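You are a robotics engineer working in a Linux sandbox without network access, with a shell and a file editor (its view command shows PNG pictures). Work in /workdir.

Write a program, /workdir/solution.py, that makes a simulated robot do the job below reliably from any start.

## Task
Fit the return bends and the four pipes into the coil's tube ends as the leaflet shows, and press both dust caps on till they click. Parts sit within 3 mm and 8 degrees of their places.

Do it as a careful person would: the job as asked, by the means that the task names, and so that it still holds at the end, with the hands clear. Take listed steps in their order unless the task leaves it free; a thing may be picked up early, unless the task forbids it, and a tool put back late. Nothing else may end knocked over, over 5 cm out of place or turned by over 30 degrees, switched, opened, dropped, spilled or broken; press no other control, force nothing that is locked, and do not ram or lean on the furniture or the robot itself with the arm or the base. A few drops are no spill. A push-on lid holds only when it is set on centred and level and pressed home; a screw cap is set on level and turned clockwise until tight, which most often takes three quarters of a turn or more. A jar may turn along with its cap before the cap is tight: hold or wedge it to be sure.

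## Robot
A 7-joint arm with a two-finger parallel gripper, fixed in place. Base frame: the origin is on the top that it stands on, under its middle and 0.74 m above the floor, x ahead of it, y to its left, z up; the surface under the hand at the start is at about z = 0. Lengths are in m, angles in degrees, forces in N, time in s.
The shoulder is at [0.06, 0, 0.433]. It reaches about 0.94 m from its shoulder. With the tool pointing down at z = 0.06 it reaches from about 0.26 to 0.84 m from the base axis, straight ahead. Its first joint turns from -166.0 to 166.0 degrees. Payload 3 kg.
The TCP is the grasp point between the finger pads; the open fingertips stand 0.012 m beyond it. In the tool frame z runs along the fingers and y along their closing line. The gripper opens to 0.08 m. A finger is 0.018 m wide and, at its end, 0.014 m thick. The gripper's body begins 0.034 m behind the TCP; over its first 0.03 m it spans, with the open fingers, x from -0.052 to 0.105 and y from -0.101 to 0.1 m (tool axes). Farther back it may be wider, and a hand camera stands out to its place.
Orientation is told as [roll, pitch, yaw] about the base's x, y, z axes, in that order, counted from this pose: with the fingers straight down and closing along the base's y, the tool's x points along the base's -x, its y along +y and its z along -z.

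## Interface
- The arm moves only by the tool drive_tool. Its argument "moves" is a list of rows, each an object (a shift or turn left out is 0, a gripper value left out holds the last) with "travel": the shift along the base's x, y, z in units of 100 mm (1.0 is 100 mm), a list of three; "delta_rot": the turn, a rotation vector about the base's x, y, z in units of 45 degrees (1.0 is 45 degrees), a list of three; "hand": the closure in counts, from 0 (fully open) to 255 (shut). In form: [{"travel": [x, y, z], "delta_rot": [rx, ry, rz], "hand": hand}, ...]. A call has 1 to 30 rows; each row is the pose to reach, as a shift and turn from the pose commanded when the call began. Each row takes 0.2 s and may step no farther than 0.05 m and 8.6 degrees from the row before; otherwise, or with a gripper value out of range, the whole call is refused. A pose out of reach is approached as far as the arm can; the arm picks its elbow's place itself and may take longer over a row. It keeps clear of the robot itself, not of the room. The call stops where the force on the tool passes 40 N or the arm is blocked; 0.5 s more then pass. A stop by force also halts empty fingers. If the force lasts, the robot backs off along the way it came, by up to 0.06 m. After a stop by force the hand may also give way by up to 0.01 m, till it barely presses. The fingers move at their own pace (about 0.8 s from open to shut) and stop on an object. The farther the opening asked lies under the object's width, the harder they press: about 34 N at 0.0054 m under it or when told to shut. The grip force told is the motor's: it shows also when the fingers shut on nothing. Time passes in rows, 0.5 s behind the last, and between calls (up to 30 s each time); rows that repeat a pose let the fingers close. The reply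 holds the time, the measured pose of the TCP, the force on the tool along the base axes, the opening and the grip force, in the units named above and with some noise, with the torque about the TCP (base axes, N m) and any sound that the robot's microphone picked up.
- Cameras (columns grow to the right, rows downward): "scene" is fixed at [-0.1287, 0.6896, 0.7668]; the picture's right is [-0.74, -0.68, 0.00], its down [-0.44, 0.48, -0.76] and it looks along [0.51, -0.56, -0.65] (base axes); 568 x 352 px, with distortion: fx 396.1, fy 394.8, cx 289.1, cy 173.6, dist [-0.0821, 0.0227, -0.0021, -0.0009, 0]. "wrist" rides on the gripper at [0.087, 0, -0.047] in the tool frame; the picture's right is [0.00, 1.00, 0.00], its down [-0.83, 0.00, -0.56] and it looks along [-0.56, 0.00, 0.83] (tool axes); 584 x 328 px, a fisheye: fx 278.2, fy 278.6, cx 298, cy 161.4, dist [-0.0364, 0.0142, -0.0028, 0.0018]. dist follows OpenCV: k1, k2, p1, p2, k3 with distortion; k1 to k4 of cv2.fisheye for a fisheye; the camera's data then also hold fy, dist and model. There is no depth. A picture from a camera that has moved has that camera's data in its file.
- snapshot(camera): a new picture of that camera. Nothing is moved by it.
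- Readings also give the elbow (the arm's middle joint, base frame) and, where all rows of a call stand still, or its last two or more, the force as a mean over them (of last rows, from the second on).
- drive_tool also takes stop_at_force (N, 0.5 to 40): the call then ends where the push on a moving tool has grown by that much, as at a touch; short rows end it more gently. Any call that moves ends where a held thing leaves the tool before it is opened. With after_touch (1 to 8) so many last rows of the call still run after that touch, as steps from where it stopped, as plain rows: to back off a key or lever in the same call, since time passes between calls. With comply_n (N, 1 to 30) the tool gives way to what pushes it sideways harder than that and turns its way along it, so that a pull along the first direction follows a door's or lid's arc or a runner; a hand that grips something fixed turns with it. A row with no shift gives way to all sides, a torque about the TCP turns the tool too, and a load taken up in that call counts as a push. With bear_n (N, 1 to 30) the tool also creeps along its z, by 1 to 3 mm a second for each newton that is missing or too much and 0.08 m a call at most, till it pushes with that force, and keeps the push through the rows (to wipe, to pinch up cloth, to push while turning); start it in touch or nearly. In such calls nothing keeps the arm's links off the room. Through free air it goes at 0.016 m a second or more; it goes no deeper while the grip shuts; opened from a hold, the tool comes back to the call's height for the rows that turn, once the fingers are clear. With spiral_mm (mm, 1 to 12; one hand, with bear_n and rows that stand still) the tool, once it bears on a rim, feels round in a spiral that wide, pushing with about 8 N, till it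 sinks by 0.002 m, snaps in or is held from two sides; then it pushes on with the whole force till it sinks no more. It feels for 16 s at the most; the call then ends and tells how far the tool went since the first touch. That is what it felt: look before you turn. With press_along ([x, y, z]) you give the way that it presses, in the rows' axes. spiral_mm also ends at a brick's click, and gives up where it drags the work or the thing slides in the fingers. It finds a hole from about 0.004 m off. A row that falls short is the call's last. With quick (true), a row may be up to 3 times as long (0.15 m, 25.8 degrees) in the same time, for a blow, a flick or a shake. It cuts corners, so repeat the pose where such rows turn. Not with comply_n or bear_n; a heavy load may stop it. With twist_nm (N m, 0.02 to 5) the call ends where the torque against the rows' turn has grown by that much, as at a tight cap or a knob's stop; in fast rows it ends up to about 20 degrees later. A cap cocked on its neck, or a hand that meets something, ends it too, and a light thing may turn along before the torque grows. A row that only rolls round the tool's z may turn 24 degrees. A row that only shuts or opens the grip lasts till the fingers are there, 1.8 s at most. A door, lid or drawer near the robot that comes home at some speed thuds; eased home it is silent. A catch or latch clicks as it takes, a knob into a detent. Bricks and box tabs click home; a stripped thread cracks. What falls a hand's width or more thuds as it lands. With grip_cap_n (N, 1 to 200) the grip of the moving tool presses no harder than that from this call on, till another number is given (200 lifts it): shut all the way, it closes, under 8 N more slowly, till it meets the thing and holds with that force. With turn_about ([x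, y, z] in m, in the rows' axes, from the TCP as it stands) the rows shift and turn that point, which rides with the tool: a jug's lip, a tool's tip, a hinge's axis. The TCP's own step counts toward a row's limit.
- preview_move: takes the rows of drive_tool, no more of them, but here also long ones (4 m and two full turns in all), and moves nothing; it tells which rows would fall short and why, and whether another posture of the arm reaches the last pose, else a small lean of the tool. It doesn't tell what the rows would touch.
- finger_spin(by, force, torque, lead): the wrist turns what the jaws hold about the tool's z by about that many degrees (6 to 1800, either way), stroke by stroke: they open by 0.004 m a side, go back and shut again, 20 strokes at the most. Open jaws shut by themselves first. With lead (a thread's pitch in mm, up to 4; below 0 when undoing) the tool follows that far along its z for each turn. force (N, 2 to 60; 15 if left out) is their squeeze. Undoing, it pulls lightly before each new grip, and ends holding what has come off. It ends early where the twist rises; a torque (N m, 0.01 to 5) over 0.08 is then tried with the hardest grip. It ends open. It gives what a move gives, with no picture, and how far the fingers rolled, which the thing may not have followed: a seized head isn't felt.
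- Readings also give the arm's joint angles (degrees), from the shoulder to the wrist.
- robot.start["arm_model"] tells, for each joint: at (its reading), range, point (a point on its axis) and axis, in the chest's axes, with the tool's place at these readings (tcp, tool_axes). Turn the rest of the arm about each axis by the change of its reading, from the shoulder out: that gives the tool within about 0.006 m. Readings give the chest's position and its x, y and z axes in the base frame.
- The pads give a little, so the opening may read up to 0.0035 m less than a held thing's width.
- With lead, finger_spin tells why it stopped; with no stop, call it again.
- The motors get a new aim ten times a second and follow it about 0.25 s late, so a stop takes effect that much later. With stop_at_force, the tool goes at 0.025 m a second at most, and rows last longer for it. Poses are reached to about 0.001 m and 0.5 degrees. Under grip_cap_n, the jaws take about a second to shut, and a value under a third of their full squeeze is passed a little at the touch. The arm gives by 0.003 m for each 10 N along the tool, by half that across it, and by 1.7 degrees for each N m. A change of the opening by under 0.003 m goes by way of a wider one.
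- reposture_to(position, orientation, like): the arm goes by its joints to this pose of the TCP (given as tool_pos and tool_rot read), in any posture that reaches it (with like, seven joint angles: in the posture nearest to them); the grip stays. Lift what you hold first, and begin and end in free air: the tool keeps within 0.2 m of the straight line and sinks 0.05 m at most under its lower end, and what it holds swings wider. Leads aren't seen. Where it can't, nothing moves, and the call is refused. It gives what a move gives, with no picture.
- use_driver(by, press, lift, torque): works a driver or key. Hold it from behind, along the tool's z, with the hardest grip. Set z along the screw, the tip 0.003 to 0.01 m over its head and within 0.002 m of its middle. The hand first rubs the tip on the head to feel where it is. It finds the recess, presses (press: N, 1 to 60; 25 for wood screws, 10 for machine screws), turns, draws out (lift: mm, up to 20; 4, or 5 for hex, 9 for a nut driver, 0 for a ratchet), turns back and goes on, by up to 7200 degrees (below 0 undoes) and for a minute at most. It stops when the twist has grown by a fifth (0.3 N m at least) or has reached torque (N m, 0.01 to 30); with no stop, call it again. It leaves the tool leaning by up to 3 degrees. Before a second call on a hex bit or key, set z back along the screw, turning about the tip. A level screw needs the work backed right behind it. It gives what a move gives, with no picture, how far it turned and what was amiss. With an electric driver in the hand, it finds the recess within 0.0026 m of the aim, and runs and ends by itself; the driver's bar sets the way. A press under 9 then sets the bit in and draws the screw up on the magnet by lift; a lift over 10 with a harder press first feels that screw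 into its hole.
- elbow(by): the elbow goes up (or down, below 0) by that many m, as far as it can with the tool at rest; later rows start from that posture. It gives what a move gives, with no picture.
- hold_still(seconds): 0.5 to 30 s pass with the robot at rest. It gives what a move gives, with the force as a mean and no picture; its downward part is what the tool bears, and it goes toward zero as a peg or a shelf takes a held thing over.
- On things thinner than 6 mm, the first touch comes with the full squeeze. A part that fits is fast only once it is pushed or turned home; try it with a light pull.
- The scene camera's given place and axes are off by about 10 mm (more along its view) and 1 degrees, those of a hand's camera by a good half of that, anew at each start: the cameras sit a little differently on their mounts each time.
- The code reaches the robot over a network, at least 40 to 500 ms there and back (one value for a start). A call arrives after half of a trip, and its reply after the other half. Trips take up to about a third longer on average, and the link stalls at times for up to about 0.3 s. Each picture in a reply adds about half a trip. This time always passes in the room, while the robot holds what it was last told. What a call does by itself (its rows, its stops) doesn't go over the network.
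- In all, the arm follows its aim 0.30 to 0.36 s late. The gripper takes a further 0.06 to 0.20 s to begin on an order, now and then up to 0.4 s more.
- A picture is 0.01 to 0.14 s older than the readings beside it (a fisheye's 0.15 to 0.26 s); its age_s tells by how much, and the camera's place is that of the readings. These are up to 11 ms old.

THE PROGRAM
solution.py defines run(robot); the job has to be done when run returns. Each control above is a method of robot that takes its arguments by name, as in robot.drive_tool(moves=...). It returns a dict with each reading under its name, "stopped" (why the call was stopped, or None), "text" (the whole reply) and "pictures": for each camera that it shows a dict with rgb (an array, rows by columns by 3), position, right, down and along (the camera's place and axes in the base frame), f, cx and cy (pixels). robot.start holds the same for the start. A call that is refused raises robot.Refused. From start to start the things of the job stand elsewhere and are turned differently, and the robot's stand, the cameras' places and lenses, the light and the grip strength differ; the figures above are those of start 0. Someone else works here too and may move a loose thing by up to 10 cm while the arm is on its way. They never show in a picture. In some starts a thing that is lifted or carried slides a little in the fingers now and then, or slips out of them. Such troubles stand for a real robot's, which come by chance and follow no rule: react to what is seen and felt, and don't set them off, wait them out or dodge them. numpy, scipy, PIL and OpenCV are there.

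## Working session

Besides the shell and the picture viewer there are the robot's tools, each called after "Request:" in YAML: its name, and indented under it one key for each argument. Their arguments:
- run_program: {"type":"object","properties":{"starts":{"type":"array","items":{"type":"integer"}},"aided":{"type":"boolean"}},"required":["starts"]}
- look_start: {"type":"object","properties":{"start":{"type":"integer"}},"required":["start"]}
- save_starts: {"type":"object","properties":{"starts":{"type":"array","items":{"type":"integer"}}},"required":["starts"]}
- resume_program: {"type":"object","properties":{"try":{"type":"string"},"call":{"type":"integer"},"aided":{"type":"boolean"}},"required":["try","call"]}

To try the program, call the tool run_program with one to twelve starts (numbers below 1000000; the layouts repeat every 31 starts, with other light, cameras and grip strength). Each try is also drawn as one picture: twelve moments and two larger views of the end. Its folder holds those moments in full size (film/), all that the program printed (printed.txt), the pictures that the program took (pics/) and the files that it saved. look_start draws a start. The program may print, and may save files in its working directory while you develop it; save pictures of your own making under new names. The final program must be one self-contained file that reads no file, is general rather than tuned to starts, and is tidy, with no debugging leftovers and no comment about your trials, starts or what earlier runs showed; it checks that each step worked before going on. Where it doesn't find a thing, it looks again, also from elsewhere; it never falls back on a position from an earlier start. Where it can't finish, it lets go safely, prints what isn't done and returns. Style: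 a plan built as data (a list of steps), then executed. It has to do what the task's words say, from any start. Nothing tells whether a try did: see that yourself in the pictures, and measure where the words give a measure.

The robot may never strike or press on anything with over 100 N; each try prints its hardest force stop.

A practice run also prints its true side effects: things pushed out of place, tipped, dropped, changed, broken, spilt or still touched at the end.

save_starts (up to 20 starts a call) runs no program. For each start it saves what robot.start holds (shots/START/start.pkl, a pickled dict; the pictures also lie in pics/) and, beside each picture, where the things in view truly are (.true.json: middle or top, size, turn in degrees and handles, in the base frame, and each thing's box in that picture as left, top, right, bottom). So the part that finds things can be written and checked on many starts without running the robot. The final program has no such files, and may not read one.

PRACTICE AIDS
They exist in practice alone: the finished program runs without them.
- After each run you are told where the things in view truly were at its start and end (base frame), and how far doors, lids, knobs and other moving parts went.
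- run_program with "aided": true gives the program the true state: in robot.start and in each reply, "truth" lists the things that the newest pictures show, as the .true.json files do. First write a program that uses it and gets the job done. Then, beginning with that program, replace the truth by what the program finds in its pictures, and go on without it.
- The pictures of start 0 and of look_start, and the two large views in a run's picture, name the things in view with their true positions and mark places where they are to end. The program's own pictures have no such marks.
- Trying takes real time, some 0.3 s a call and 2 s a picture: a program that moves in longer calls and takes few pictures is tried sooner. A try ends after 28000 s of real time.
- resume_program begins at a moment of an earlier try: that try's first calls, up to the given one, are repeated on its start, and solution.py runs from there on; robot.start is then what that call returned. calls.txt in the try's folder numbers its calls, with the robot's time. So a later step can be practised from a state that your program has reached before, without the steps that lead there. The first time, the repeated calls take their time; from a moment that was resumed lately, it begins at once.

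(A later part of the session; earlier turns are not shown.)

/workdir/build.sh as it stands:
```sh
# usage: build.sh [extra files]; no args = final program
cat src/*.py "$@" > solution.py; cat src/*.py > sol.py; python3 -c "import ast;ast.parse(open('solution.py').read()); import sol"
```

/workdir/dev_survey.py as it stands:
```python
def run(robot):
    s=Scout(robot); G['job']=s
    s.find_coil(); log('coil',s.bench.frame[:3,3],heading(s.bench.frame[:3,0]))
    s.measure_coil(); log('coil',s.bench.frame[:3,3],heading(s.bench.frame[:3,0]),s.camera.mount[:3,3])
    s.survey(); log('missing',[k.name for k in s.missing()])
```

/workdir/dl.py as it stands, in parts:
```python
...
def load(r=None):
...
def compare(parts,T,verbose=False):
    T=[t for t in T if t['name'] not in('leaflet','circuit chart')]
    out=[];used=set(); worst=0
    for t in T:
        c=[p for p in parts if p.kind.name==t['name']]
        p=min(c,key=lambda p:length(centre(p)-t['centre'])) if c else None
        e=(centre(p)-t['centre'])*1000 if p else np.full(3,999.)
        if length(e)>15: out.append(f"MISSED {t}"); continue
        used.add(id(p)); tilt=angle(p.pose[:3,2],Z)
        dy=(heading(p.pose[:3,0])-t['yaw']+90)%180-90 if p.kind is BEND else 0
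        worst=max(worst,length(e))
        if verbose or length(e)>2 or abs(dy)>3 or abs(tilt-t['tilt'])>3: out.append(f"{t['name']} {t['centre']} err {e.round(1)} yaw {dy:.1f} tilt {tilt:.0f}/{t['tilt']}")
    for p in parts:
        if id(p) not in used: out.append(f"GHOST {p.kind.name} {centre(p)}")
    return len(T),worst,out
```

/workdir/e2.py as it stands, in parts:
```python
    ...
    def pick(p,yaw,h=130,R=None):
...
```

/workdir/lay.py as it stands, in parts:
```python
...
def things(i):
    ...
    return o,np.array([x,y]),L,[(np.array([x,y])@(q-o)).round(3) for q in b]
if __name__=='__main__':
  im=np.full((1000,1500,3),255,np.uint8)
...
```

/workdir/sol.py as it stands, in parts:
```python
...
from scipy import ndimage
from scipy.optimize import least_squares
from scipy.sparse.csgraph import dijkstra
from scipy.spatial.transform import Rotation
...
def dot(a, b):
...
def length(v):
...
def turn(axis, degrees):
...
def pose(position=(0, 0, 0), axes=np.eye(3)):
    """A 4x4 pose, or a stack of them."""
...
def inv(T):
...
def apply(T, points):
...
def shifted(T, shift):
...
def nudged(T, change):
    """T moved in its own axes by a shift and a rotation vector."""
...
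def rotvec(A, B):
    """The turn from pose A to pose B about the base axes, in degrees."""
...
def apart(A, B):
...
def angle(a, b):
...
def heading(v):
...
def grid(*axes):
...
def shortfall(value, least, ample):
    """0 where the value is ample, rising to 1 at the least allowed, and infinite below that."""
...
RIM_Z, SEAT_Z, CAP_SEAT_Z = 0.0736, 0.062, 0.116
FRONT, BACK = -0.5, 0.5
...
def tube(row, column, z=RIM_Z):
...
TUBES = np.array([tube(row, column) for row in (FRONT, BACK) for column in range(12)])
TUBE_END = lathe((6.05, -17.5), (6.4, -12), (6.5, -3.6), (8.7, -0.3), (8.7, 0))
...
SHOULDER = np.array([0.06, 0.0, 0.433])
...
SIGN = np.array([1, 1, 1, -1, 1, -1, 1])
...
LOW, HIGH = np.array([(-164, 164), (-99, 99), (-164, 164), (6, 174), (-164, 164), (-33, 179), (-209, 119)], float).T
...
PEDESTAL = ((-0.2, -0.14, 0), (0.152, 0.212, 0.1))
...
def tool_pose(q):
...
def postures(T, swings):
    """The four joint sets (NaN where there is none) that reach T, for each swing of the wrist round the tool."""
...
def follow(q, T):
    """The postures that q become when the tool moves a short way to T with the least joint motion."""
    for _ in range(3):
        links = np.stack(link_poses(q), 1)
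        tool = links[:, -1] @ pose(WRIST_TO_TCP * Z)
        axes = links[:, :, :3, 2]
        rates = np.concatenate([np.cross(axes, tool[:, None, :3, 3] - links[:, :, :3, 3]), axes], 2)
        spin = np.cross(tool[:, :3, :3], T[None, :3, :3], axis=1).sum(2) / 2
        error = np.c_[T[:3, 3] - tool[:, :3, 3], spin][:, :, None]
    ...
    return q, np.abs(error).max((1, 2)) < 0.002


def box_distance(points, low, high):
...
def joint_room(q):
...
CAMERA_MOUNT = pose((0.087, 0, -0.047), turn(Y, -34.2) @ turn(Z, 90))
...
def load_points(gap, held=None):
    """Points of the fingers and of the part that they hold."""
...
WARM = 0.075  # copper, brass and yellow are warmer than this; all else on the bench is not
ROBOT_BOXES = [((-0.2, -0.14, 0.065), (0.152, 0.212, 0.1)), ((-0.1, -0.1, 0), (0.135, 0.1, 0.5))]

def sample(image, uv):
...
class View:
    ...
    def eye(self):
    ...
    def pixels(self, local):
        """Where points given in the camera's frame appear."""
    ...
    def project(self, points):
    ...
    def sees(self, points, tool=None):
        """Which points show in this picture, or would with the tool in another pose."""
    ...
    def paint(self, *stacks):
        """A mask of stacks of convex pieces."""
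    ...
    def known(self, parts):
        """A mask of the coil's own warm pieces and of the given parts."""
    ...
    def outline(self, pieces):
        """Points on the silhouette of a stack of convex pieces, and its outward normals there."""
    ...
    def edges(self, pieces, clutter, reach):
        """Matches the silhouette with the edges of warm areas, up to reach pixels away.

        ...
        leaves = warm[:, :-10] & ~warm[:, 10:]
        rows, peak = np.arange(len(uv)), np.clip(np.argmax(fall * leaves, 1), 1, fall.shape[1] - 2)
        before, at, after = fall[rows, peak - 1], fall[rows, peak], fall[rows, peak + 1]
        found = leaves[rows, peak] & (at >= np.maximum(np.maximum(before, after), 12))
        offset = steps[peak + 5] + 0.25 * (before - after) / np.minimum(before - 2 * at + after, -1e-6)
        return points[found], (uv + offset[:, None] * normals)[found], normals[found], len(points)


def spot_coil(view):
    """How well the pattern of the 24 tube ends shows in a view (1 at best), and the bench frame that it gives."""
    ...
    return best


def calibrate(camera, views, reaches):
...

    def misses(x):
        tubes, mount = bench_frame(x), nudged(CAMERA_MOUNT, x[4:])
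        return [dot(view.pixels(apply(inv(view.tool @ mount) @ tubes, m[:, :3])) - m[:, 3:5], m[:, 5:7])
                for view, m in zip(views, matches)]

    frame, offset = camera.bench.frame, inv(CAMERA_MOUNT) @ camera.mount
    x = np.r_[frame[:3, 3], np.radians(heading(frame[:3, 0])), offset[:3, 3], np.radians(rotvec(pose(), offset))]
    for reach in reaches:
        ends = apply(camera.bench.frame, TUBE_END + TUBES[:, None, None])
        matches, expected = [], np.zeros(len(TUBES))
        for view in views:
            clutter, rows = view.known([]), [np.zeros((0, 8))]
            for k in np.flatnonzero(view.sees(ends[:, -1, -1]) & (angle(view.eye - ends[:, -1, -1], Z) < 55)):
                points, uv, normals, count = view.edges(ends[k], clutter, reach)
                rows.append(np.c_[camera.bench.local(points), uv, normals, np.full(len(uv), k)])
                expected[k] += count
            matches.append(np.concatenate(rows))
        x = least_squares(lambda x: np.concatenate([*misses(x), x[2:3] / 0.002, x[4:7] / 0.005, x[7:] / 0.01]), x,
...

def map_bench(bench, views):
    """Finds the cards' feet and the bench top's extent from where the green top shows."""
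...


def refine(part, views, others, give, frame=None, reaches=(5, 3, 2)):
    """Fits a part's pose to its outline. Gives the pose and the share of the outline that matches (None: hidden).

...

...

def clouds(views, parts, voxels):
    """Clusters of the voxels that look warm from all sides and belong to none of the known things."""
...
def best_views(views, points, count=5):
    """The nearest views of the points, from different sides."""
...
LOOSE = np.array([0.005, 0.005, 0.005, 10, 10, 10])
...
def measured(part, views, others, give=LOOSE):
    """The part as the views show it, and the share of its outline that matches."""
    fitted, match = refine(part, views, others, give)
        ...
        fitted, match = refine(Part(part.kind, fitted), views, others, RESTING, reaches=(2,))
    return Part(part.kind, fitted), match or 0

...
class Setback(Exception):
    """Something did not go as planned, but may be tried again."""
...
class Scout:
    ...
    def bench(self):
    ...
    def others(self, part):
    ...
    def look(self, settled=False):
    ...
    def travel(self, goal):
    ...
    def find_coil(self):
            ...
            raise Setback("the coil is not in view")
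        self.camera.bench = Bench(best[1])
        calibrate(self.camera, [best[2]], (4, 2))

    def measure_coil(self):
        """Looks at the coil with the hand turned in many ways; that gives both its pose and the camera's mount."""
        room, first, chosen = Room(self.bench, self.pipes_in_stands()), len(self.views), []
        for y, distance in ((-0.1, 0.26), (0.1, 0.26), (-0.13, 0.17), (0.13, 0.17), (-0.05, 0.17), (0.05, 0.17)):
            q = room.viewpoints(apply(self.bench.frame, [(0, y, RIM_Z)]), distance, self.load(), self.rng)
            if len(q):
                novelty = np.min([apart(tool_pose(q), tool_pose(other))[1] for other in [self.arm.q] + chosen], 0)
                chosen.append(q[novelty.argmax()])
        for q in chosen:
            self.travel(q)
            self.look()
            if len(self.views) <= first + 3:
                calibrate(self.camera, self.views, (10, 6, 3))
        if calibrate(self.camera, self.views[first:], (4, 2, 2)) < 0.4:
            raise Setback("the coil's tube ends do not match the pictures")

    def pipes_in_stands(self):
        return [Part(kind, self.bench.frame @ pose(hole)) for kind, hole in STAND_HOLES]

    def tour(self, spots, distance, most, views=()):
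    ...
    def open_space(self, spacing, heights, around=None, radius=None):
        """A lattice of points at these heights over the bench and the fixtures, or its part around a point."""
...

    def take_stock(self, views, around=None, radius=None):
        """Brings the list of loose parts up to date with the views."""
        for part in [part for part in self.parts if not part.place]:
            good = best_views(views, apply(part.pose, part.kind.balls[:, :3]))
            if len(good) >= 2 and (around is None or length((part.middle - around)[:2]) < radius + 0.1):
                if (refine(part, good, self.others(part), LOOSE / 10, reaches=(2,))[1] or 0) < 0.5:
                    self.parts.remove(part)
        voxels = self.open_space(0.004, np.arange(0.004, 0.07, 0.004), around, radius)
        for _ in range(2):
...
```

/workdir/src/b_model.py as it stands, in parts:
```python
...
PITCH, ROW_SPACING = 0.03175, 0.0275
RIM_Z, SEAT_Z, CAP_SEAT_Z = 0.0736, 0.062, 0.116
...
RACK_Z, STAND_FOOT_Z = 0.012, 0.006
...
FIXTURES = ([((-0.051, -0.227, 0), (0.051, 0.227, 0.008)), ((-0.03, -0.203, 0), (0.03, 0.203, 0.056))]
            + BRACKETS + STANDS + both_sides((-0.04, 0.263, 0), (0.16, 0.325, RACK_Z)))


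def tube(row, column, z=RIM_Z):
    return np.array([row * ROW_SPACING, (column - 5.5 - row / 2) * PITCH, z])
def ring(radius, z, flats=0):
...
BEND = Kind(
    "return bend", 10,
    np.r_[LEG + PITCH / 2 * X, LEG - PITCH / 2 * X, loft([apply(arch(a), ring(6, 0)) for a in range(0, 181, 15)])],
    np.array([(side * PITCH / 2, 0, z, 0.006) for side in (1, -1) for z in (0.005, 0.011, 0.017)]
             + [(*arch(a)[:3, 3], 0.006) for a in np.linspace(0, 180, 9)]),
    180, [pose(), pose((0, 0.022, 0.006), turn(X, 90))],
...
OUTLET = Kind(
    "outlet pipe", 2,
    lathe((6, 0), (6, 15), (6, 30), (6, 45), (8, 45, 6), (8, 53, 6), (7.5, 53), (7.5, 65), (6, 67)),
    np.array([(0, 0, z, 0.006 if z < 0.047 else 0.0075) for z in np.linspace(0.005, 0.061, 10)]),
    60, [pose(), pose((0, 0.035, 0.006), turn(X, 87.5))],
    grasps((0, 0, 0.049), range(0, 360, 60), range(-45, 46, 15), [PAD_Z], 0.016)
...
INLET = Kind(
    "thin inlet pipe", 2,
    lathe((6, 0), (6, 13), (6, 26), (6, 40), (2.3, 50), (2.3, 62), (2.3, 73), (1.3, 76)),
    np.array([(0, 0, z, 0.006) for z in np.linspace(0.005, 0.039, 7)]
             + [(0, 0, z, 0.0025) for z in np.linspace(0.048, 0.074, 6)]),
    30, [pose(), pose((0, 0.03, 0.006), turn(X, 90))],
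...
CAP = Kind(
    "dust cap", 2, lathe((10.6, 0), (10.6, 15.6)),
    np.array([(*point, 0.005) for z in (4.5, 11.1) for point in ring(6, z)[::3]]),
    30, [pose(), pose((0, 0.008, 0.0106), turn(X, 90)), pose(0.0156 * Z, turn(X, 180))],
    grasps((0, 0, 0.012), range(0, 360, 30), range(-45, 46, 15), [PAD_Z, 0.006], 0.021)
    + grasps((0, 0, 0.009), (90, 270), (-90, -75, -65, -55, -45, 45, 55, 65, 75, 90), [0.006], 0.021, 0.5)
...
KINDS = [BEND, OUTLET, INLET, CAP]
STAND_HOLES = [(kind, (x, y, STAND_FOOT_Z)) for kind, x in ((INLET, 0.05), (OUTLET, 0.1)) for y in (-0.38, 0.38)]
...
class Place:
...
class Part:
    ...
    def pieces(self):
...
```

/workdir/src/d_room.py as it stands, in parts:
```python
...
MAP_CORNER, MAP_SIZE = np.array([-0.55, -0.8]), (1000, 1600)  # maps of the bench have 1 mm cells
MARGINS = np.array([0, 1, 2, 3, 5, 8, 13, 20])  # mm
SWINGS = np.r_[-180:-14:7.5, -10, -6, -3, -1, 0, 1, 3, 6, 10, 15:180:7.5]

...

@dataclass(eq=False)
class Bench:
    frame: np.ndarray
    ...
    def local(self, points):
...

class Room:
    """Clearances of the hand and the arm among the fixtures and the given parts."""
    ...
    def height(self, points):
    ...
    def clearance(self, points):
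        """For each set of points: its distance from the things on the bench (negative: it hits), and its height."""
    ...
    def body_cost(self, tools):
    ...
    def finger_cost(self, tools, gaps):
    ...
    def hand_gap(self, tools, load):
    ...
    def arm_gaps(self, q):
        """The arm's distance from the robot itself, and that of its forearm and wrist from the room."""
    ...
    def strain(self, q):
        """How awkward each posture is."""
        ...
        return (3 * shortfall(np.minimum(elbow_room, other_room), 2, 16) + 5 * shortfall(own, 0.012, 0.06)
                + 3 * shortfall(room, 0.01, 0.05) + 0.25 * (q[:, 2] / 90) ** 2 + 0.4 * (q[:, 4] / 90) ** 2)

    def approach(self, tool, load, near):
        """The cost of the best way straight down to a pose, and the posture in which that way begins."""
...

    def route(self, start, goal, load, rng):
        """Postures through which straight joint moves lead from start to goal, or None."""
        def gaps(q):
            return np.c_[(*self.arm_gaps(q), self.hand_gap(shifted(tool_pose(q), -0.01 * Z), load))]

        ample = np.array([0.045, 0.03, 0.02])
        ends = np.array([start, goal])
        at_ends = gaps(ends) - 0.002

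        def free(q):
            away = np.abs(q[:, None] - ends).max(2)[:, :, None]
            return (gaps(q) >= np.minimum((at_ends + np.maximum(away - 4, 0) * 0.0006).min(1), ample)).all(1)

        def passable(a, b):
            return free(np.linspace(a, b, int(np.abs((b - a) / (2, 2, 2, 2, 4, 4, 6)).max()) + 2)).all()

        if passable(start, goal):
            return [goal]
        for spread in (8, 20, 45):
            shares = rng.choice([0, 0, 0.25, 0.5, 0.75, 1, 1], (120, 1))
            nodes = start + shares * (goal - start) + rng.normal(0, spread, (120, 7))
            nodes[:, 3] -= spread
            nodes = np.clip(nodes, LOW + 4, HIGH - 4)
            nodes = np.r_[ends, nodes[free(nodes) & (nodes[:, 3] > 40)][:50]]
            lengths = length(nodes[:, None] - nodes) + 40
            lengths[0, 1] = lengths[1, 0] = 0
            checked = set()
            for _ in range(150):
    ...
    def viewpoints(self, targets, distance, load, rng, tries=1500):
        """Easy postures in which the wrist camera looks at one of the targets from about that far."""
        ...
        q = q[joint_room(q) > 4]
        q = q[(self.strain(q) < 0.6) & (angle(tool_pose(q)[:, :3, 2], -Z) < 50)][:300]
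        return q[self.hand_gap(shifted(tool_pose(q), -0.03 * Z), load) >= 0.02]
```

View /workdir/pics/m.png

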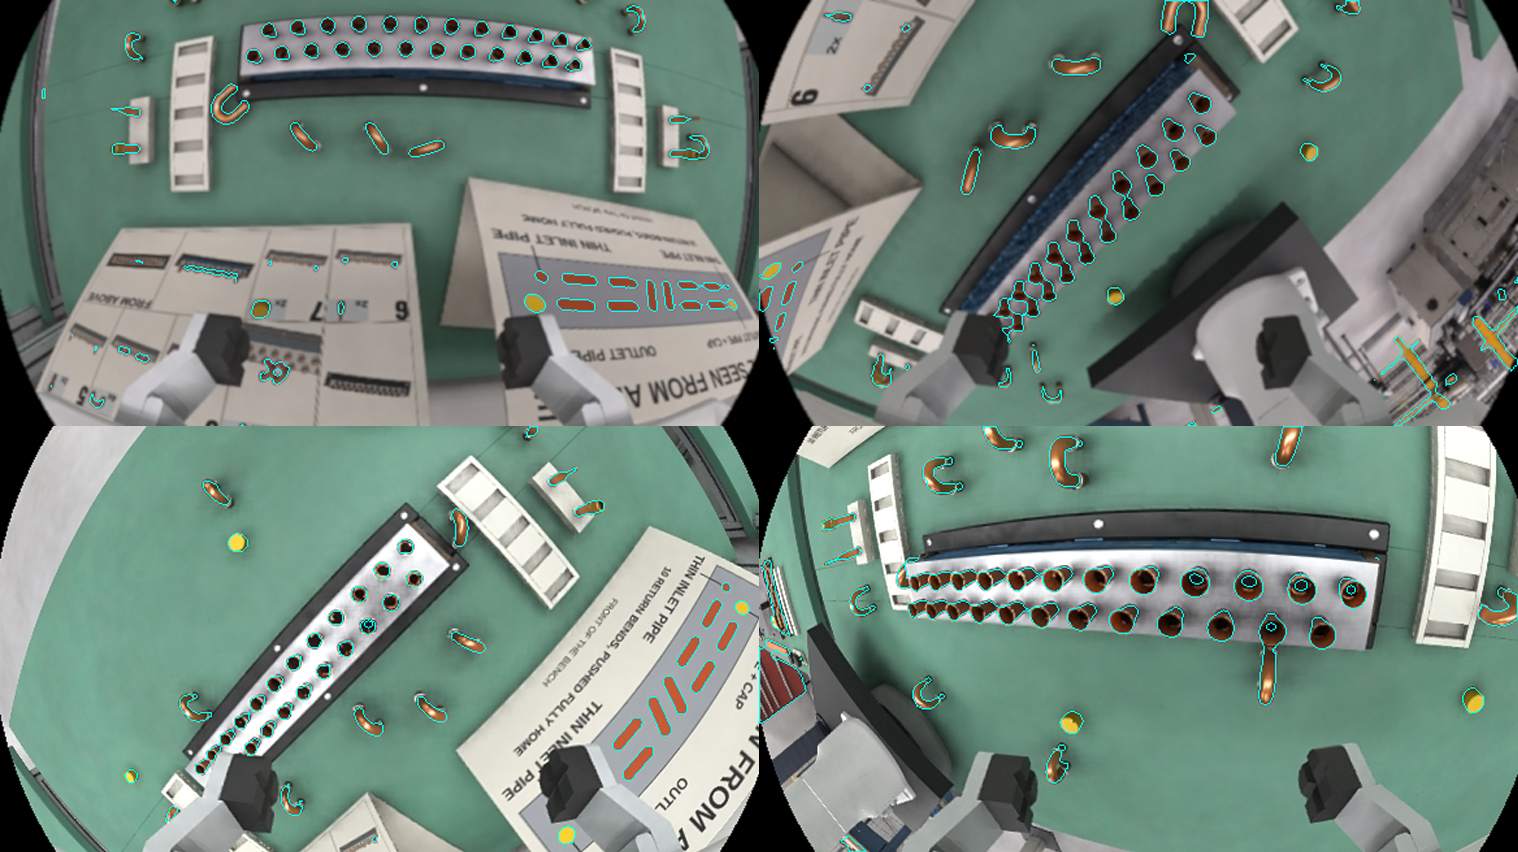

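```bash
cd /workdir && cat > ed.py <<'E'
import sys
def rep(f,a,b):
    f=f if '.' in f else __import__('glob').glob(f'src/{f}_*.py')[0]
    s=open(f).read(); assert s.count(a)==1,(f,s.count(a),a[:80]); open(f,'w').write(s.replace(a,b))
def cut(f,a,z,b):
    "replace from a up to (not including) z; z None = end"
    f=f if '.' in f else __import__('glob').glob(f'src/{f}_*.py')[0]
    s=open(f).read(); assert s.count(a)==1,(f,s.count(a),a[:80]); i=s.index(a); j=s.index(z,i+1) if z else len(s); open(f,'w').write(s[:i]+b+s[j:])
E
python3 - <<'E'
from ed import *
cut('e','def spot_coil(view):','def map_bench',
'''def pattern_scores(view, frame, count, yaws):
    """How well the 24 tube ends show (1 at best), for each yaw and for each spot of a lattice round a frame."""
    gaps = np.array([tube(row, column) for row in (FRONT, BACK) for column in [-1, 12, *np.arange(-0.5, 12)]])
    weights = np.r_[np.full(len(TUBES), 0.5 / len(TUBES)), np.full(len(gaps), -0.5 / len(gaps))]
    span, size = CELL * np.arange(-count - 60, count + 61), 2 * count + 1
    plane = apply(frame, grid(span, span, [RIM_Z - 0.007]))
    seen = view.sees(plane) & (angle(view.eye - plane, Z) < 55)
    flat = np.float32((2.0 * sample(view.warm, view.project(plane)) - 1) * seen).reshape(len(span), -1)
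    flat = cv2.GaussianBlur(flat, (0, 0), 0.6)
    for yaw in yaws:
        offsets = 60 + np.rint(np.r_[TUBES, gaps] @ turn(Z, yaw).T / CELL).astype(int)
        yield sum(float(w) * flat[i:i + size, j:j + size] for w, (i, j, _) in zip(weights, offsets))


def peak(scores):
    """The best score of a lattice, and where it lies."""
    cell = np.array(np.unravel_index(scores.argmax(), scores.shape)) - len(scores) // 2
    return scores.max(), np.r_[CELL * cell, 0]


def spot_coil(view):
    """How well the coil shows anywhere in a view, and the bench frame that this gives."""
    below = view.eye * (1, 1, 0)
    peaks = [peak(scores) for scores in pattern_scores(view, pose(below), 130, range(180))]
    yaw = np.argmax([score for score, _ in peaks])
    score, middle = peaks[yaw][0], below + peaks[yaw][1]
    return score, pose(middle, turn(Z, yaw if dot(turn(Z, yaw) @ X, middle - SHOULDER) > 0 else yaw + 180))


def align(camera, views):
    """Shifts the camera's mount and the bench frame to where all views agree on the pattern of tube ends."""
    camera.mount, frame = CAMERA_MOUNT, camera.bench.frame
    scores = [next(pattern_scores(view, frame, 26, [0])) for view in views]

    def agreed(offset):
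        shifts = [(inv(frame) @ view.tool)[:2, :3] @ offset / CELL for view in views]
        return peak(sum(ndimage.shift(s, shift, order=1) for s, shift in zip(scores, shifts)) / len(views))

    span = np.arange(-0.021, 0.022, 0.003)
    offset = max(grid(span, span, span[1::3]), key=lambda offset: agreed(offset)[0] - 100 * dot(offset, offset))
    camera.mount, camera.bench.frame = shifted(CAMERA_MOUNT, offset), frame @ pose(agreed(offset)[1])


def calibrate(camera, views, reaches):
    """Fits the camera's mount and the bench frame to the tube ends. Gives the worst tube's share of matched outline."""
    def bench_frame(x):
        return pose(x[:3], turn(Z, np.degrees(x[3])))

    def misses(x):
        tubes, mount = bench_frame(x), nudged(CAMERA_MOUNT, x[4:])
        return np.concatenate([dot(view.pixels(apply(inv(view.tool @ mount) @ tubes, m[:, :3])) - m[:, 3:5], m[:, 5:7])
                               for view, m in zip(views, matches)])

    frame, offset = camera.bench.frame, inv(CAMERA_MOUNT) @ camera.mount
    x = np.r_[frame[:3, 3], np.radians(heading(frame[:3, 0])), offset[:3, 3], np.radians(rotvec(pose(), offset))]
    give = np.array([10, 10, 0.0002, 100] + [0.001] * 3 + [0.002] * 3)
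    for reach in reaches:
        ends = apply(camera.bench.frame, TUBE_END + TUBES[:, None, None])
        matches, expected = [], np.zeros(len(TUBES))
        for view in views:
            clutter, rows = view.known([]), [np.zeros((0, 8))]
            for k in np.flatnonzero(view.sees(ends[:, -1, -1]) & (angle(view.eye - ends[:, -1, -1], Z) < 55)):
                points, uv, normals, count = view.edges(ends[k], clutter, reach)
                rows.append(np.c_[camera.bench.local(points), uv, normals, np.full(len(uv), k)])
                expected[k] += count
            matches.append(np.concatenate(rows))
        x = robust_fit(misses, x, give, reach / 3)
        camera.bench.frame, camera.mount = bench_frame(x), nudged(CAMERA_MOUNT, x[4:])
    close = np.concatenate(matches)[np.abs(misses(x)) < 1.2, 7].astype(int)
    return (np.bincount(close, minlength=len(TUBES)) / (expected + 5)).min()


''')
rep('e','''@dataclass(eq=False)
class Camera:''','''def robust_fit(misses, x, give, scale):
    """Moves x to where the misses are least, heeding those beyond scale less and keeping x within about give of 0."""
    stiffness = 2 / give ** 2
    for _ in range(4):
        miss = misses(x)
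        rates = np.array([misses(x + 1e-6 * step) - miss for step in np.eye(len(x))]) * 1e6
        weighted = rates / (1 + (miss / scale) ** 2)
        x = x - np.linalg.solve(weighted @ rates.T + np.diag(stiffness), weighted @ miss + stiffness * x)
    return x


@dataclass(eq=False)
class Camera:''')
rep('e',"ROBOT_BOXES =","CELL = 0.004  # the step of lattices that are searched\nROBOT_BOXES =")
cut('e','    def misses(x):\n        return np.concatenate([dot(view.project(apply(nudged(frame, x * give)','def clouds','''    def misses(x):
        return np.concatenate([dot(view.project(apply(nudged(frame, x), points)) - uv, normals)
                               for view, (points, uv, normals) in zip(views, matches)])

    for reach in reaches:
        at, matches, expected = nudged(frame, change), [], 0
        for view, mask in zip(views, clutter):
            points, uv, normals, count = view.edges(apply(at, shape), mask | view.paint(apply(at, shape)), reach)
            matches.append((apply(inv(at), points), uv, normals))
            expected += count
        if expected < 15:
            return part.pose, None
        change = robust_fit(misses, change, give, reach / 3)
    return nudged(frame, change) @ inv(frame) @ part.pose, np.sum(np.abs(misses(change)) < 1.3) / expected


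''')
rep('e','''        rows, peak = np.arange(len(uv)), np.clip(np.argmax(fall * leaves, 1), 1, fall.shape[1] - 2)
        before, at, after = fall[rows, peak - 1], fall[rows, peak], fall[rows, peak + 1]
        found = leaves[rows, peak] & (at >= np.maximum(np.maximum(before, after), 12))
        offset = steps[peak + 5]''','''        rows, edge = np.arange(len(uv)), np.clip(np.argmax(fall * leaves, 1), 1, fall.shape[1] - 2)
        before, at, after = fall[rows, edge - 1], fall[rows, edge], fall[rows, edge + 1]
        found = leaves[rows, edge] & (at >= np.maximum(np.maximum(before, after), 12))
        offset = steps[edge + 5]''')
E
sh build.sh dev_survey.py dev.py; cat > t3.py <<'E'
from dl import *
for r in sys.argv[1:]:
    d=load(r); b=d['cam'].bench; print(r)
    cam=d['cam']=Camera(); V=[view(d,i) for i in range(9)]
    S=[(*spot_coil(v),v) for v in V[:3]]
    s=max(S,key=lambda s:s[0]); cam.bench=b=Bench(s[1])
    for n in (3,5,9):
        t=time.time();align(cam,V[:n]); a=b.frame[:2,3].copy(),cam.mount[:3,3].copy(); t1=time.time()-t
        m=calibrate(cam,V[:n],(8,5,3)); print(' ',n,*a,'%.2f'%m,b.frame[:3,3],cam.mount[:3,3],rotvec(CAMERA_MOUNT,cam.mount).round(1),'%.1f %.1f'%(t1,time.time()-t))
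    m=calibrate(cam,V[3:],(2,2)); print('  %.2f'%m,b.frame[:3,3],heading(b.frame[:3,0]).round(2),cam.mount[:3,3],rotvec(CAMERA_MOUNT,cam.mount).round(1))
E
python3 t3.py 11_10 11_18 11_17 11_32 11_28
```

```text
11_10
  3 [0.2968 0.0514] [ 0.087  0.009 -0.038] 0.73 [ 0.2995  0.0488 -0.0002] [ 0.0899  0.0036 -0.0511] [-0.4  0.2  0.1] 0.3 0.4
  5 [0.2995 0.0488] [ 0.087  0.006 -0.047] 0.82 [ 0.3     0.05   -0.0001] [ 0.0888  0.0049 -0.0521] [-0.4  0.2 -0.1] 0.4 0.7
  9 [0.3  0.05] [ 0.087  0.006 -0.047] 0.91 [0.2999 0.0501 0.0003] [ 0.0882  0.0039 -0.0531] [-0.5  0.4 -0.2] 0.7 1.2
  0.89 [0.2999 0.0501 0.0003] 0.02 [ 0.0882  0.0038 -0.053 ] [-0.5  0.4 -0.3]
11_18
  3 [ 0.5142 -0.0839] [ 0.078 -0.003 -0.047] 0.00 [ 0.5085 -0.0792  0.0001] [ 0.0851 -0.0025 -0.0454] [-0.3  0.  -0.3] 0.3 0.4
  5 [ 0.5314 -0.1072] [ 0.09  -0.003 -0.056] 0.67 [ 0.5302 -0.1062  0.0002] [ 0.0844 -0.0067 -0.0458] [-0.5  0.1  0.1] 0.4 0.7
  9 [ 0.5302 -0.1062] [ 0.087 -0.003 -0.047] 0.86 [ 0.5303 -0.1059  0.0003] [ 0.0845 -0.0077 -0.0458] [-0.7  0.1  0.1] 0.7 1.1
  0.86 [ 0.5303 -0.1059  0.0002] 45.02 [ 0.0845 -0.0076 -0.0458] [-0.6  0.1  0. ]
11_17
  3 [0.2514 0.3034] [ 0.087  0.006 -0.047] 0.75 [0.2528 0.2999 0.0003] [ 0.084   0.0046 -0.0403] [-0.1 -0.1  0.4] 0.2 0.4
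  5 [0.2488 0.2999] [ 0.087  0.003 -0.038] 0.85 [0.2501 0.3    0.0003] [ 0.085   0.0061 -0.0391] [ 0.  -0.1  0.1] 0.4 0.6
  9 [0.2501 0.3   ] [ 0.087  0.006 -0.047] 0.89 [0.2498 0.3    0.0004] [ 0.0852  0.0067 -0.0394] [ 0.1 -0.1  0.1] 0.7 1.1
  0.87 [0.2498 0.3    0.0004] 0.04 [ 0.0851  0.0066 -0.0395] [ 0.1 -0.   0. ]
11_32
  3 [0.4368 0.0038] [ 0.078 -0.    -0.047] 0.77 [0.4257 0.0013 0.0003] [ 0.0851 -0.0024 -0.0398] [-0.   0.2 -0.2] 0.3 0.4
  5 [0.4313 0.0013] [ 0.087 -0.003 -0.056] 0.88 [ 0.4242 -0.      0.0002] [ 0.085  -0.0041 -0.0381] [-0.2  0.3 -0.1] 0.4 0.7
  9 [ 0.4242 -0.    ] [ 0.087 -0.003 -0.038] 0.87 [ 0.4242 -0.0001  0.0004] [ 0.0851 -0.0045 -0.0382] [-0.2  0.3 -0.1] 0.7 1.1
  0.81 [ 0.4242 -0.0001  0.0004] -44.96 [ 0.085  -0.0045 -0.0383] [-0.2  0.3 -0.2]
11_28
  3 [0.4233 0.0011] [ 0.087 -0.    -0.047] 0.72 [ 0.4236  0.0018 -0.0002] [ 0.0891 -0.0013 -0.0513] [-0.1  0.1 -0.2] 0.3 0.4
  5 [0.4236 0.0018] [ 0.087 -0.    -0.047] 0.82 [ 0.4241 -0.0003  0.0002] [ 0.0891 -0.003  -0.0524] [-0.2  0.1  0.2] 0.4 0.7
  9 [ 0.4241 -0.0003] [ 0.09  -0.003 -0.056] 0.84 [ 0.4243 -0.0001  0.0006] [ 0.09   -0.0031 -0.0529] [-0.2  0.   0.1] 0.7 1.2
  0.85 [ 0.4244 -0.0001  0.0005] -45.2 [ 0.0899 -0.0027 -0.0531] [-0.2  0.1  0.2]
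```

```bash
cd /workdir && python3 - <<'E'
from ed import *
rep('a','from scipy.optimize import least_squares\n','')
cut('d','@dataclass(eq=False)\nclass Stop:','class Room:','')
rep('d','0.25 * (q[:, 2] / 90) ** 2 + 0.4 * (q[:, 4] / 90) ** 2','0.6 * (q[:, 2] / 90) ** 2 + 0.5 * (q[:, 4] / 90) ** 2')
rep('d','(self.strain(q) < 0.6)','(self.strain(q) < 0.3)')
cut('d','    def route(self','            lengths = length(nodes','''    def route(self, start, goal, load, rng):
        """Postures through which straight joint moves lead from start to goal, or None."""
        def gaps(q):
            return np.c_[(*self.arm_gaps(q), self.hand_gap(shifted(tool_pose(q), -0.01 * Z), load))]

        ample = np.array([0.045, 0.03, 0.02])
        ends = np.array([start, goal])
        at_ends = gaps(ends) - 0.002
        floor = min(tool_pose(ends)[:, 2, 3].min() - 0.015, 0.18)

        def free(q):
            away = np.abs(q[:, None] - ends).max(2)[:, :, None]
            needed = np.minimum((at_ends + np.maximum(away - 4, 0) * 0.0006).min(1), ample)
            return (gaps(q) >= needed).all(1) & (tool_pose(q)[:, 2, 3] > floor)

        def passable(a, b):
            return free(np.linspace(a, b, int(np.abs((b - a) / (2, 2, 2, 2, 4, 4, 6)).max()) + 2)).all()

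        if passable(start, goal):
            return [goal]
        for spread in (0, 8, 20, 45):
            nodes = start + rng.choice([0, 0, 0.25, 0.5, 0.75, 1, 1], (120, 1)) * (goal - start)
            raised = np.c_[heading(tool_pose(nodes)[:, :3, 3] - SHOULDER), np.tile(RAISED, (120, 1)), nodes[:, 6]]
            nodes = nodes + rng.uniform(0.1, 1, (120, 1)) * (raised - nodes) + rng.normal(0, spread, (120, 7))
            nodes = np.clip(nodes, LOW + 4, HIGH - 4)
            nodes = np.r_[ends, nodes[free(nodes) & (nodes[:, 3] > 40)][:50]]
''')
rep('d','SWINGS =','RAISED = (-5, 0, 120, 0, 65)  # joints 2 to 6 with the hand high above the bench\nSWINGS =')
cut('g','''        self.camera.bench = Bench(best[1])''','    def pipes_in_stands','''        self.camera.bench = Bench(best[1])

    def measure_coil(self):
        """Looks at the coil with the hand turned in many ways; that gives both its pose and the camera's mount."""
        for _ in range(2):
            for count, (y, distance) in enumerate([(-0.12, 0.28), (0.12, 0.28), (-0.14, 0.19), (0.14, 0.19),
                                                   (-0.05, 0.18), (0.05, 0.18)]):
                if count in (0, 2):
                    align(self.camera, self.views)
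                    calibrate(self.camera, self.views, (8, 5, 3))
                room = Room(self.bench, self.pipes_in_stands())
                q = room.viewpoints(apply(self.bench.frame, [(0, y, RIM_Z)]), distance, self.load(), self.rng)
                if len(q):
                    novelty = np.min([apart(tool_pose(q), view.tool)[1] for view in self.views], 0)
                    self.travel(q[np.argmax(np.minimum(novelty, 80) - 0.05 * length(q - self.arm.q))])
                    self.look()
            align(self.camera, self.views)
            if calibrate(self.camera, self.views, (8, 5, 3, 2, 2)) > 0.4:
                return
        raise Setback("the coil's tube ends do not match the pictures")

''')
cut('g','    def take_stock','        voxels = self.open_space(0.004','''    def take_stock(self, views, around=None, radius=None):
        """Brings the list of loose parts up to date with the views."""
        for part in [part for part in self.parts if not part.place]:
            good = best_views(views, apply(part.pose, part.kind.balls[:, :3]))
            if good and not refine(part, good, self.others(part), LOOSE / 5, reaches=(3, 2))[1] > 0.45:
                self.parts.remove(part)
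''')
rep('e','return part.pose, None','return part.pose, UNSEEN')
rep('e',' that matches (None: hidden).',' that matches.')
rep('e','return Part(part.kind, fitted), match or 0','return Part(part.kind, fitted), match')
rep('e',"CELL = 0.004","UNSEEN = 0.5  # the match of a part that is hidden: it speaks neither for nor against it\nCELL = 0.004")
E
cat > src/h_plan.py <<'E'


# ---------------------------------------------------------------- choosing grasps

SPARES = np.array([0.018, 0.012, 0.007, 0.004])  # by how much the fingers may open beyond a part's width


@dataclass(eq=False)
class Stop:
    """A pose in which the tool takes or leaves a part, reached straight down from a posture in free air."""
    tool: np.ndarray
    spot: np.ndarray  # the part's pose there
    gap: float
    cost: float
    hover: np.ndarray = None


@dataclass(eq=False)
class Transfer:
    grasp: Grasp = None
    stops: tuple = ()
    surcharge: float = np.inf
    goal: np.ndarray = None

    @property
    def cost(self):
        return self.surcharge + sum(stop.cost for stop in self.stops)


class Planner:
    """Finds ways to handle one part while the others stay where they are."""

    def __init__(self, bench, kind, others, near):
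        self.room, self.kind, self.near, self.stops = Room(bench, others), kind, near, {}

    def stop(self, tool, spot, width):
        key = (*np.round(tool[:3].ravel(), 4), width)
        if key not in self.stops:
            costs = self.room.body_cost(tool[None]) if tool[2, 2] < -0.15 and abs(tool[2, 1]) < 0.5 else [np.inf]
            if np.isfinite(costs[0]):
                costs = costs + self.room.finger_cost(tool, width + SPARES) + shortfall(SPARES, 0.004, 0.018)
            self.stops[key] = Stop(tool, spot, width + SPARES[np.argmin(costs)], min(costs))
        return self.stops[key]

    def picks(self, start):
        for grasp in self.kind.grasps:
            twists = (0, -20, 20, -35, 35, -48, 48) if grasp.aligns and start[2, 2] > 0.9 else (0,)
            for twist in twists:
                spot = start @ pose(axes=turn(Z, twist))
                stop = self.stop(spot @ grasp.tool, spot, grasp.width + PITCH * abs(np.sin(np.radians(twist))))
                if np.isfinite(stop.cost):
                    yield Transfer(grasp, (stop,), grasp.cost + abs(twist) / 12)

    def puts(self, pick, goal):
        for yaw in range(0, 360, self.kind.symmetry):
            spot = goal @ pose(axes=turn(Z, yaw))
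            stop = self.stop(spot @ pick.grasp.tool, spot, pick.grasp.width)
            if np.isfinite(stop.cost):
                turned = sum(angle(first.spot[:3, 0], spot[:3, 0]) for first in pick.stops)
                yield Transfer(pick.grasp, (*pick.stops, stop), pick.surcharge + turned / 400, spot)

    def cheapest(self, transfers):
        """The best of the transfers; the arm's postures are worked out only for those that can still win."""
        best = Transfer()
        for transfer in sorted(transfers, key=lambda transfer: transfer.cost):
            for stop in transfer.stops:
                if stop.hover is None and transfer.cost + 0.3 < best.cost:
                    load = load_points(stop.gap, Part(self.kind, inv(stop.tool) @ stop.spot))
                    strain, stop.hover = self.room.approach(stop.tool, load, self.near)
                    stop.cost += strain
            if transfer.cost < best.cost and all(stop.hover is not None for stop in transfer.stops):
                best = transfer
        return best

    def transfer(self, start, goal):
        return self.cheapest(put for pick in self.picks(start) if pick.grasp.inserts for put in self.puts(pick, goal))

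    def rests(self, near):
        """Stable poses for the part on free spots of the bench and the racks, each with its awkwardness."""
        def roominess(spots):
            around = spots[:, None] + np.concatenate([ring(mm, 0) for mm in (0, 10, 20, 30, 40, 55, 70, 90, 110)])
            rise = np.maximum(self.room.height(around) - spots[:, 2:] - 0.002, 0)
            crowding = (np.minimum(rise, 0.03) / (length(around - spots[:, None]) + 0.005) ** 2).mean(1)
            return -crowding - 3 * np.abs(length((spots - SHOULDER)[:, :2]) - 0.48) - length(spots - near)

        bench = self.room.bench
        for spots in (bench.bare[::23], apply(bench.frame, RACK_LANDS)):
            if len(spots):
                spot = pose(spots[roominess(spots).argmax()], bench.frame[:3, :3])
                for awkwardness, rest in enumerate(self.kind.rests[:2]):
                    for yaw in range(0, 360 if awkwardness else self.kind.symmetry, 45):
                        T = spot @ pose(axes=turn(Z, yaw)) @ rest
                        on_rack = spot[2, 3] > RACK_Z / 2
                        free = self.room.clearance(apply(T, self.kind.balls[:, :3])[None] + 0.01 * Z)[0][0] > 0.01
                        if free and not (on_rack and (awkwardness or yaw != 90 % self.kind.symmetry)):
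                            yield awkwardness, T

    def detour(self, start, goal):
        """The best transfer to a resting place from which the part is easier to fit."""
        picks, best = list(self.picks(start)), Transfer()
        for awkwardness, rest in self.rests(start[:3, 3]):
            first = self.cheapest(put for pick in picks for put in self.puts(pick, rest))
            moves = np.greater(apart(start, rest), (0.02, 20)).any()
            if first.cost < best.cost and moves:
                first.surcharge += min(self.transfer(rest, goal).cost, 25 + 10 * awkwardness)
                best = min(best, first, key=lambda transfer: transfer.cost)
        return best
E
python3 - <<'E'
from ed import *
rep('b','def tube(row','RACK_LANDS = grid(-0.004 + 0.0425 * np.arange(4), (-0.294, 0.294), [RACK_Z])  # between the racks\' slots\n\n\ndef tube(row')
s=open('src/b_model.py').read().replace('RACK_Z)))\n\n\nRACK_LANDS','RACK_Z)))\nRACK_LANDS'); open('src/b_model.py','w').write(s)
rep('b','''@dataclass(eq=False)
class Part:''','''def bend_place(name, one, other):
    a, b = tube(*one, SEAT_Z), tube(*other, SEAT_Z)
    return Place(name, BEND, pose((a + b) / 2, turn(Z, heading(b - a))))


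ENDS = (("right", 0), ("left", 11))
ROW_PAIRS = list(enumerate((1, 3, 7, 9), 1))
TUBE_PLACES = (
    [bend_place(f"bend across the rows {n}", (FRONT, column), (BACK, column)) for n, column in ((1, 5), (2, 6))]
    + [bend_place(f"back-row bend {n}", (BACK, column), (BACK, column + 1)) for n, column in ROW_PAIRS]
    + [bend_place(f"front-row bend {n}", (FRONT, column), (FRONT, column + 1)) for n, column in ROW_PAIRS]
    + [Place(f"{end} outlet pipe", OUTLET, pose(tube(BACK, column, SEAT_Z))) for end, column in ENDS]
    + [Place(f"{end} inlet pipe", INLET, pose(tube(FRONT, column, SEAT_Z))) for end, column in ENDS])
CAP_PLACES = [Place(f"{end} dust cap", CAP, pose(tube(BACK, column, CAP_SEAT_Z))) for end, column in ENDS]


@dataclass(eq=False)
class Part:''')
E
sh build.sh; cat > off.py <<'E'
# offline layouts from truth
from dl import *
import lay
K={k.name:k for k in KINDS}
def layout(i):
    T=lay.things(i); o,R,L,b=lay.frame(T); F=pose((*o,0),turn(Z,heading(R[0])))@pose((-.05,0,0))
    foot=np.full(MAP_SIZE[1],.398); ys=MAP_CORNER[1]+np.arange(MAP_SIZE[1])/1000
    parts=[Part(k,F@pose(h)) for k,h in STAND_HOLES]
    for t in T:
        c=np.array(t['centre']); l=apply(inv(F),c)
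        if t['name'] in('leaflet','circuit chart'): foot[np.abs(ys-l[1])<max(t['size'][:2])/2+.01]=.175
        if t['name']=='dust cap': parts.append(Part(CAP,pose((*c[:2],0),F[:3,:3])))
        if t['name']=='return bend':
            C=[pose(c,turn(Z,t['yaw'])@turn(X if t['tilt']>40 else Y,s*t['tilt']))@pose(-.022*Z) for s in(1,-1)]
            rm=Room(Bench(F),[])
            C.sort(key=lambda T:np.maximum(rm.height(apply(T,BEND.pieces.reshape(-1,3)))-apply(T,BEND.pieces.reshape(-1,3))[:,2],0).sum())
            parts.append(Part(BEND,C[0]))
    bare=apply(F,grid(np.arange(-.25,.12,.004),np.arange(-.55,.55,.004),[0])); l=apply(inv(F),bare)
    bare=bare[(np.min([box_distance(l,*b) for b in FIXTURES],0)>.05)&(box_distance(bare,*PEDESTAL)>.05)]
    return Bench(F,foot,bare),parts
if __name__=='__main__':
  for i in map(int,sys.argv[1:]):
    b,parts=layout(i); near=np.array([0,0,0,130,0,50,0.]); t=time.time(); out=[]
    P=TUBE_PLACES+CAP_PLACES
    def late(p):
        k=max(j for j,pl in enumerate(P) if pl.kind is p.kind)
        return min(Planner(b,p.kind,[Part(pl.kind,b.frame@pl.pose) for pl in P[:k]]+[o for o in parts if KINDS.index(o.kind)>KINDS.index(p.kind)],near).transfer(p.pose,b.frame@P[k].pose).cost,15)
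    L={p:late(p) for p in parts}
    for pl in P:
        goal=b.frame@pl.pose; loose=[p for p in parts if p.kind is pl.kind and not p.place]
        if not loose: out.append('-'); parts.append(Part(pl.kind,goal,pl)); continue
        C=[(Planner(b,p.kind,[o for o in parts if o is not p],near).transfer(p.pose,goal),p) for p in loose]
        tr,p=min(C,key=lambda c:c[0].cost-1.2*L[c[1]])
        s='%.1f'%tr.cost
        if tr.cost>6:
            s+='(%s t%d r%.2f'%(b.local(p.middle)[:2].round(2),angle(p.pose[:3,2],Z),length((p.middle-SHOULDER)[:2]))
            if tr.stops: s+=' s%.1f %.1f %.1f'%(tr.surcharge,*[x.cost for x in tr.stops])
            else: s+=' detour %.1f'%Planner(b,p.kind,[o for o in parts if o is not p],near).detour(p.pose,goal).cost
            s+=')'
        out.append(s); p.pose,p.place=goal,pl
    print(i,'%ds'%(time.time()-t),*out,flush=True)
E
export OMP_NUM_THREADS=1; python3 off.py 0 & python3 off.py 14; wait
```

```text
14 35s inf([0.14 0.12] t0 r0.46 detour inf) inf([-0.05 -0.12] t0 r0.16 detour inf) inf([-0.07  0.08] t13 r0.30 detour inf) inf([0.15 0.06] t0 r0.43 detour inf) inf([0.11 0.18] t0 r0.48 detour inf) inf([ 0.13 -0.11] t0 r0.33 detour inf) inf([-0.12  0.46] t0 r0.66 detour inf) inf([-0.07  0.21] t13 r0.42 detour inf) inf([ 0.09 -0.18] t89 r0.28 detour inf) - inf([ 0.1  -0.38] t0 r0.34 detour inf) inf([0.1  0.38] t0 r0.65 detour inf) inf([ 0.05 -0.38] t0 r0.30 detour inf) inf([0.05 0.38] t0 r0.63 detour inf) inf([-0.16  0.32] t0 r0.52 detour inf) inf([ 0.14 -0.2 ] t0 r0.33 detour inf)
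0 47s inf([0.15 0.13] t0 r0.43 detour inf) inf([-0.05 -0.42] t0 r0.42 detour inf) inf([-0.03  0.38] t0 r0.47 detour inf) inf([ 0.12 -0.16] t0 r0.38 detour inf) inf([-0.11  0.28] t0 r0.35 detour inf) inf([ 0.04 -0.48] t0 r0.51 detour inf) inf([ 0.16 -0.01] t0 r0.40 detour inf) inf([ 0.17 -0.09] t0 r0.41 detour inf) inf([0.05 0.09] t15 r0.33 detour inf) inf([ 0.1  -0.49] t0 r0.56 detour inf) inf([ 0.1  -0.38] t0 r0.47 detour inf) inf([0.1  0.38] t0 r0.55 detour inf) inf([ 0.05 -0.38] t0 r0.44 detour inf) inf([0.05 0.38] t0 r0.52 detour inf) inf([0.11 0.21] t0 r0.44 detour inf) -
```

```bash
cd /workdir && cat > t1.py <<'E'
from off import *
b,parts=layout(0); p=parts[4]; near=np.array([0,0,0,130,0,50,0.])
pl=Planner(b,p.kind,[o for o in parts if o is not p],near)
pk=list(pl.picks(p.pose)); print(len(pk)); s=min(pk,key=lambda t:t.cost).stops[0]; print(s.cost,s.tool)
q=postures(s.tool,SWINGS).reshape(-1,7); q=q[joint_room(q)>.8]; print(len(q),pl.room.strain(q).round(1)); 
h,r=follow(q,shifted(s.tool,.03*Z)); print(r,(h-q)[:3])
E
python3 t1.py
```

```text
30
0.13313609467455628 [[ 0.8438 -0.225   0.4872  0.4435]
 [-0.1948 -0.9744 -0.1125  0.1823]
 [ 0.5     0.     -0.866   0.0401]
 [ 0.      0.      0.      1.    ]]
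62 [4.4 5.8 3.4 4.8 5.7 7.  inf inf inf inf inf inf inf inf inf inf inf inf inf inf inf inf inf inf inf inf inf inf inf inf inf inf inf inf inf inf 4.1 5.  3.1 4.  2.2 3.3 1.6 2.9 1.2 inf 1.1 1.  1.1
 1.1 1.2 inf 1.2 4.5 1.3 3.5 1.4 3.2 2.  3.6 3.4 4.9]
[False False False False False False False False False False False False False False False False False False False False False False False False False False False False False False False False False
 False False False False False False False False False False False False False False False False False False False False False False False False False False False False False] [[  2.8709  -8.5164  -2.7686 -23.6229  -2.1449  13.3392  -1.6946]
 [  2.8709   8.5164  -2.7686 -23.6229  -2.1449  13.3392  -1.6946]
 [  2.7577  -8.7817  -2.6268 -24.2609  -2.5519  13.3849  -1.5961]]
```

```bash
cd /workdir && python3 - <<'E'
from ed import *
rep('c','axes = links[:, :, :3, 2]','axes = links[:, :, :3, 2] * SIGN[:, None]')
E
sh build.sh; export OMP_NUM_THREADS=1; python3 off.py 0 & python3 -m cProfile -s cumtime off.py 14 | head -40 | cut -c1-330; wait
```

```text
14 20s 4.8 3.9 2.8 3.0 0.8 0.7 3.5 inf([-0.05 -0.12] t0 r0.16 detour inf) inf([ 0.09 -0.18] t89 r0.28 detour inf) - 1.6 0.4 9.4([ 0.05 -0.38] t0 r0.30 s0.4 0.1 9.0) 0.8 4.6 0.3
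         13814295 function calls (13797749 primitive calls) in 21.294 seconds

   Ordered by: cumulative time

   ncalls  tottime  percall  cumtime  percall filename:lineno(function)
    440/1    0.005    0.000   21.313   21.313 {built-in method builtins.exec}
        1    0.028    0.028   21.313   21.313 off.py:1(<module>)
       69    0.001    0.000   19.041    0.276 sol.py:1255(transfer)
       95    0.048    0.001   19.040    0.200 sol.py:1242(cheapest)
    60428    0.037    0.000    9.861    0.000 {built-in method builtins.sorted}
    14961    0.016    0.000    9.770    0.001 sol.py:1256(<genexpr>)
     1338    0.125    0.000    8.982    0.007 sol.py:495(approach)
    54162    0.380    0.000    8.220    0.000 sol.py:1216(stop)
     8331    0.250    0.000    6.929    0.001 sol.py:1225(picks)
    43415    2.654    0.000    6.050    0.000 sol.py:454(clearance)
     4006    0.109    0.000    4.684    0.001 sol.py:487(strain)
    29132    0.086    0.000    4.504    0.000 sol.py:465(body_cost)
     4006    0.156    0.000    4.380    0.001 sol.py:476(arm_gaps)
     4006    0.316    0.000    3.660    0.001 sol.py:344(arm_balls)
       15    0.007    0.000    3.099    0.207 off.py:25(late)
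    22410    0.142    0.000    2.968    0.000 sol.py:1234(puts)
    12897    0.058    0.000    2.867    0.000 sol.py:469(finger_cost)
    43437    0.532    0.000    2.774    0.000 sol.py:419(cells)
     2678    0.375    0.000    2.693    0.001 sol.py:321(follow)
    40060    0.934    0.000    2.216    0.000 sol.py:339(rod_distance)
   170438    1.919    0.000    2.138    0.000 sol.py:44(apply)
    59156    0.038    0.000    1.696    0.000 sol.py:416(local)
       80    0.163    0.002    1.581    0.020 sol.py:441(__init__)
   441301    0.217    0.000    1.513    0.000 fromnumeric.py:51(_wrapfunc)
       71    0.001    0.000    1.435    0.020 sol.py:1213(__init__)
    12040    1.063    0.000    1.425    0.000 sol.py:276(link_poses)
   198343    0.273    0.000    1.395    0.000 sol.py:16(dot)
   228432    0.210    0.000    1.383    0.000 fromnumeric.py:2241(clip)
       64    0.003    0.000    1.167    0.018 __init__.py:1(<module>)
   198343    0.062    0.000    1.019    0.000 einsumfunc.py:1057(einsum)
    20082    0.380    0.000    0.995    0.000 numeric.py:1556(cross)
   213537    0.084    0.000    0.980    0.000 {method 'clip' of 'numpy.ndarray' objects}
   198343    0.957    0.000    0.957    0.000 {built-in method numpy._core._multiarray_umath.c_einsum}
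   228432    0.754    0.000    0.925    0.000 _methods.py:98(_clip)
0 26s 2.6 7.4([ 0.16 -0.01] t0 r0.40 s1.4 5.4 0.6) 3.0 2.6 1.8 1.3 2.3 inf([-0.03  0.38] t0 r0.47 detour 25.8) 4.3 2.5 0.7 0.3 5.4 1.0 0.9 -
```

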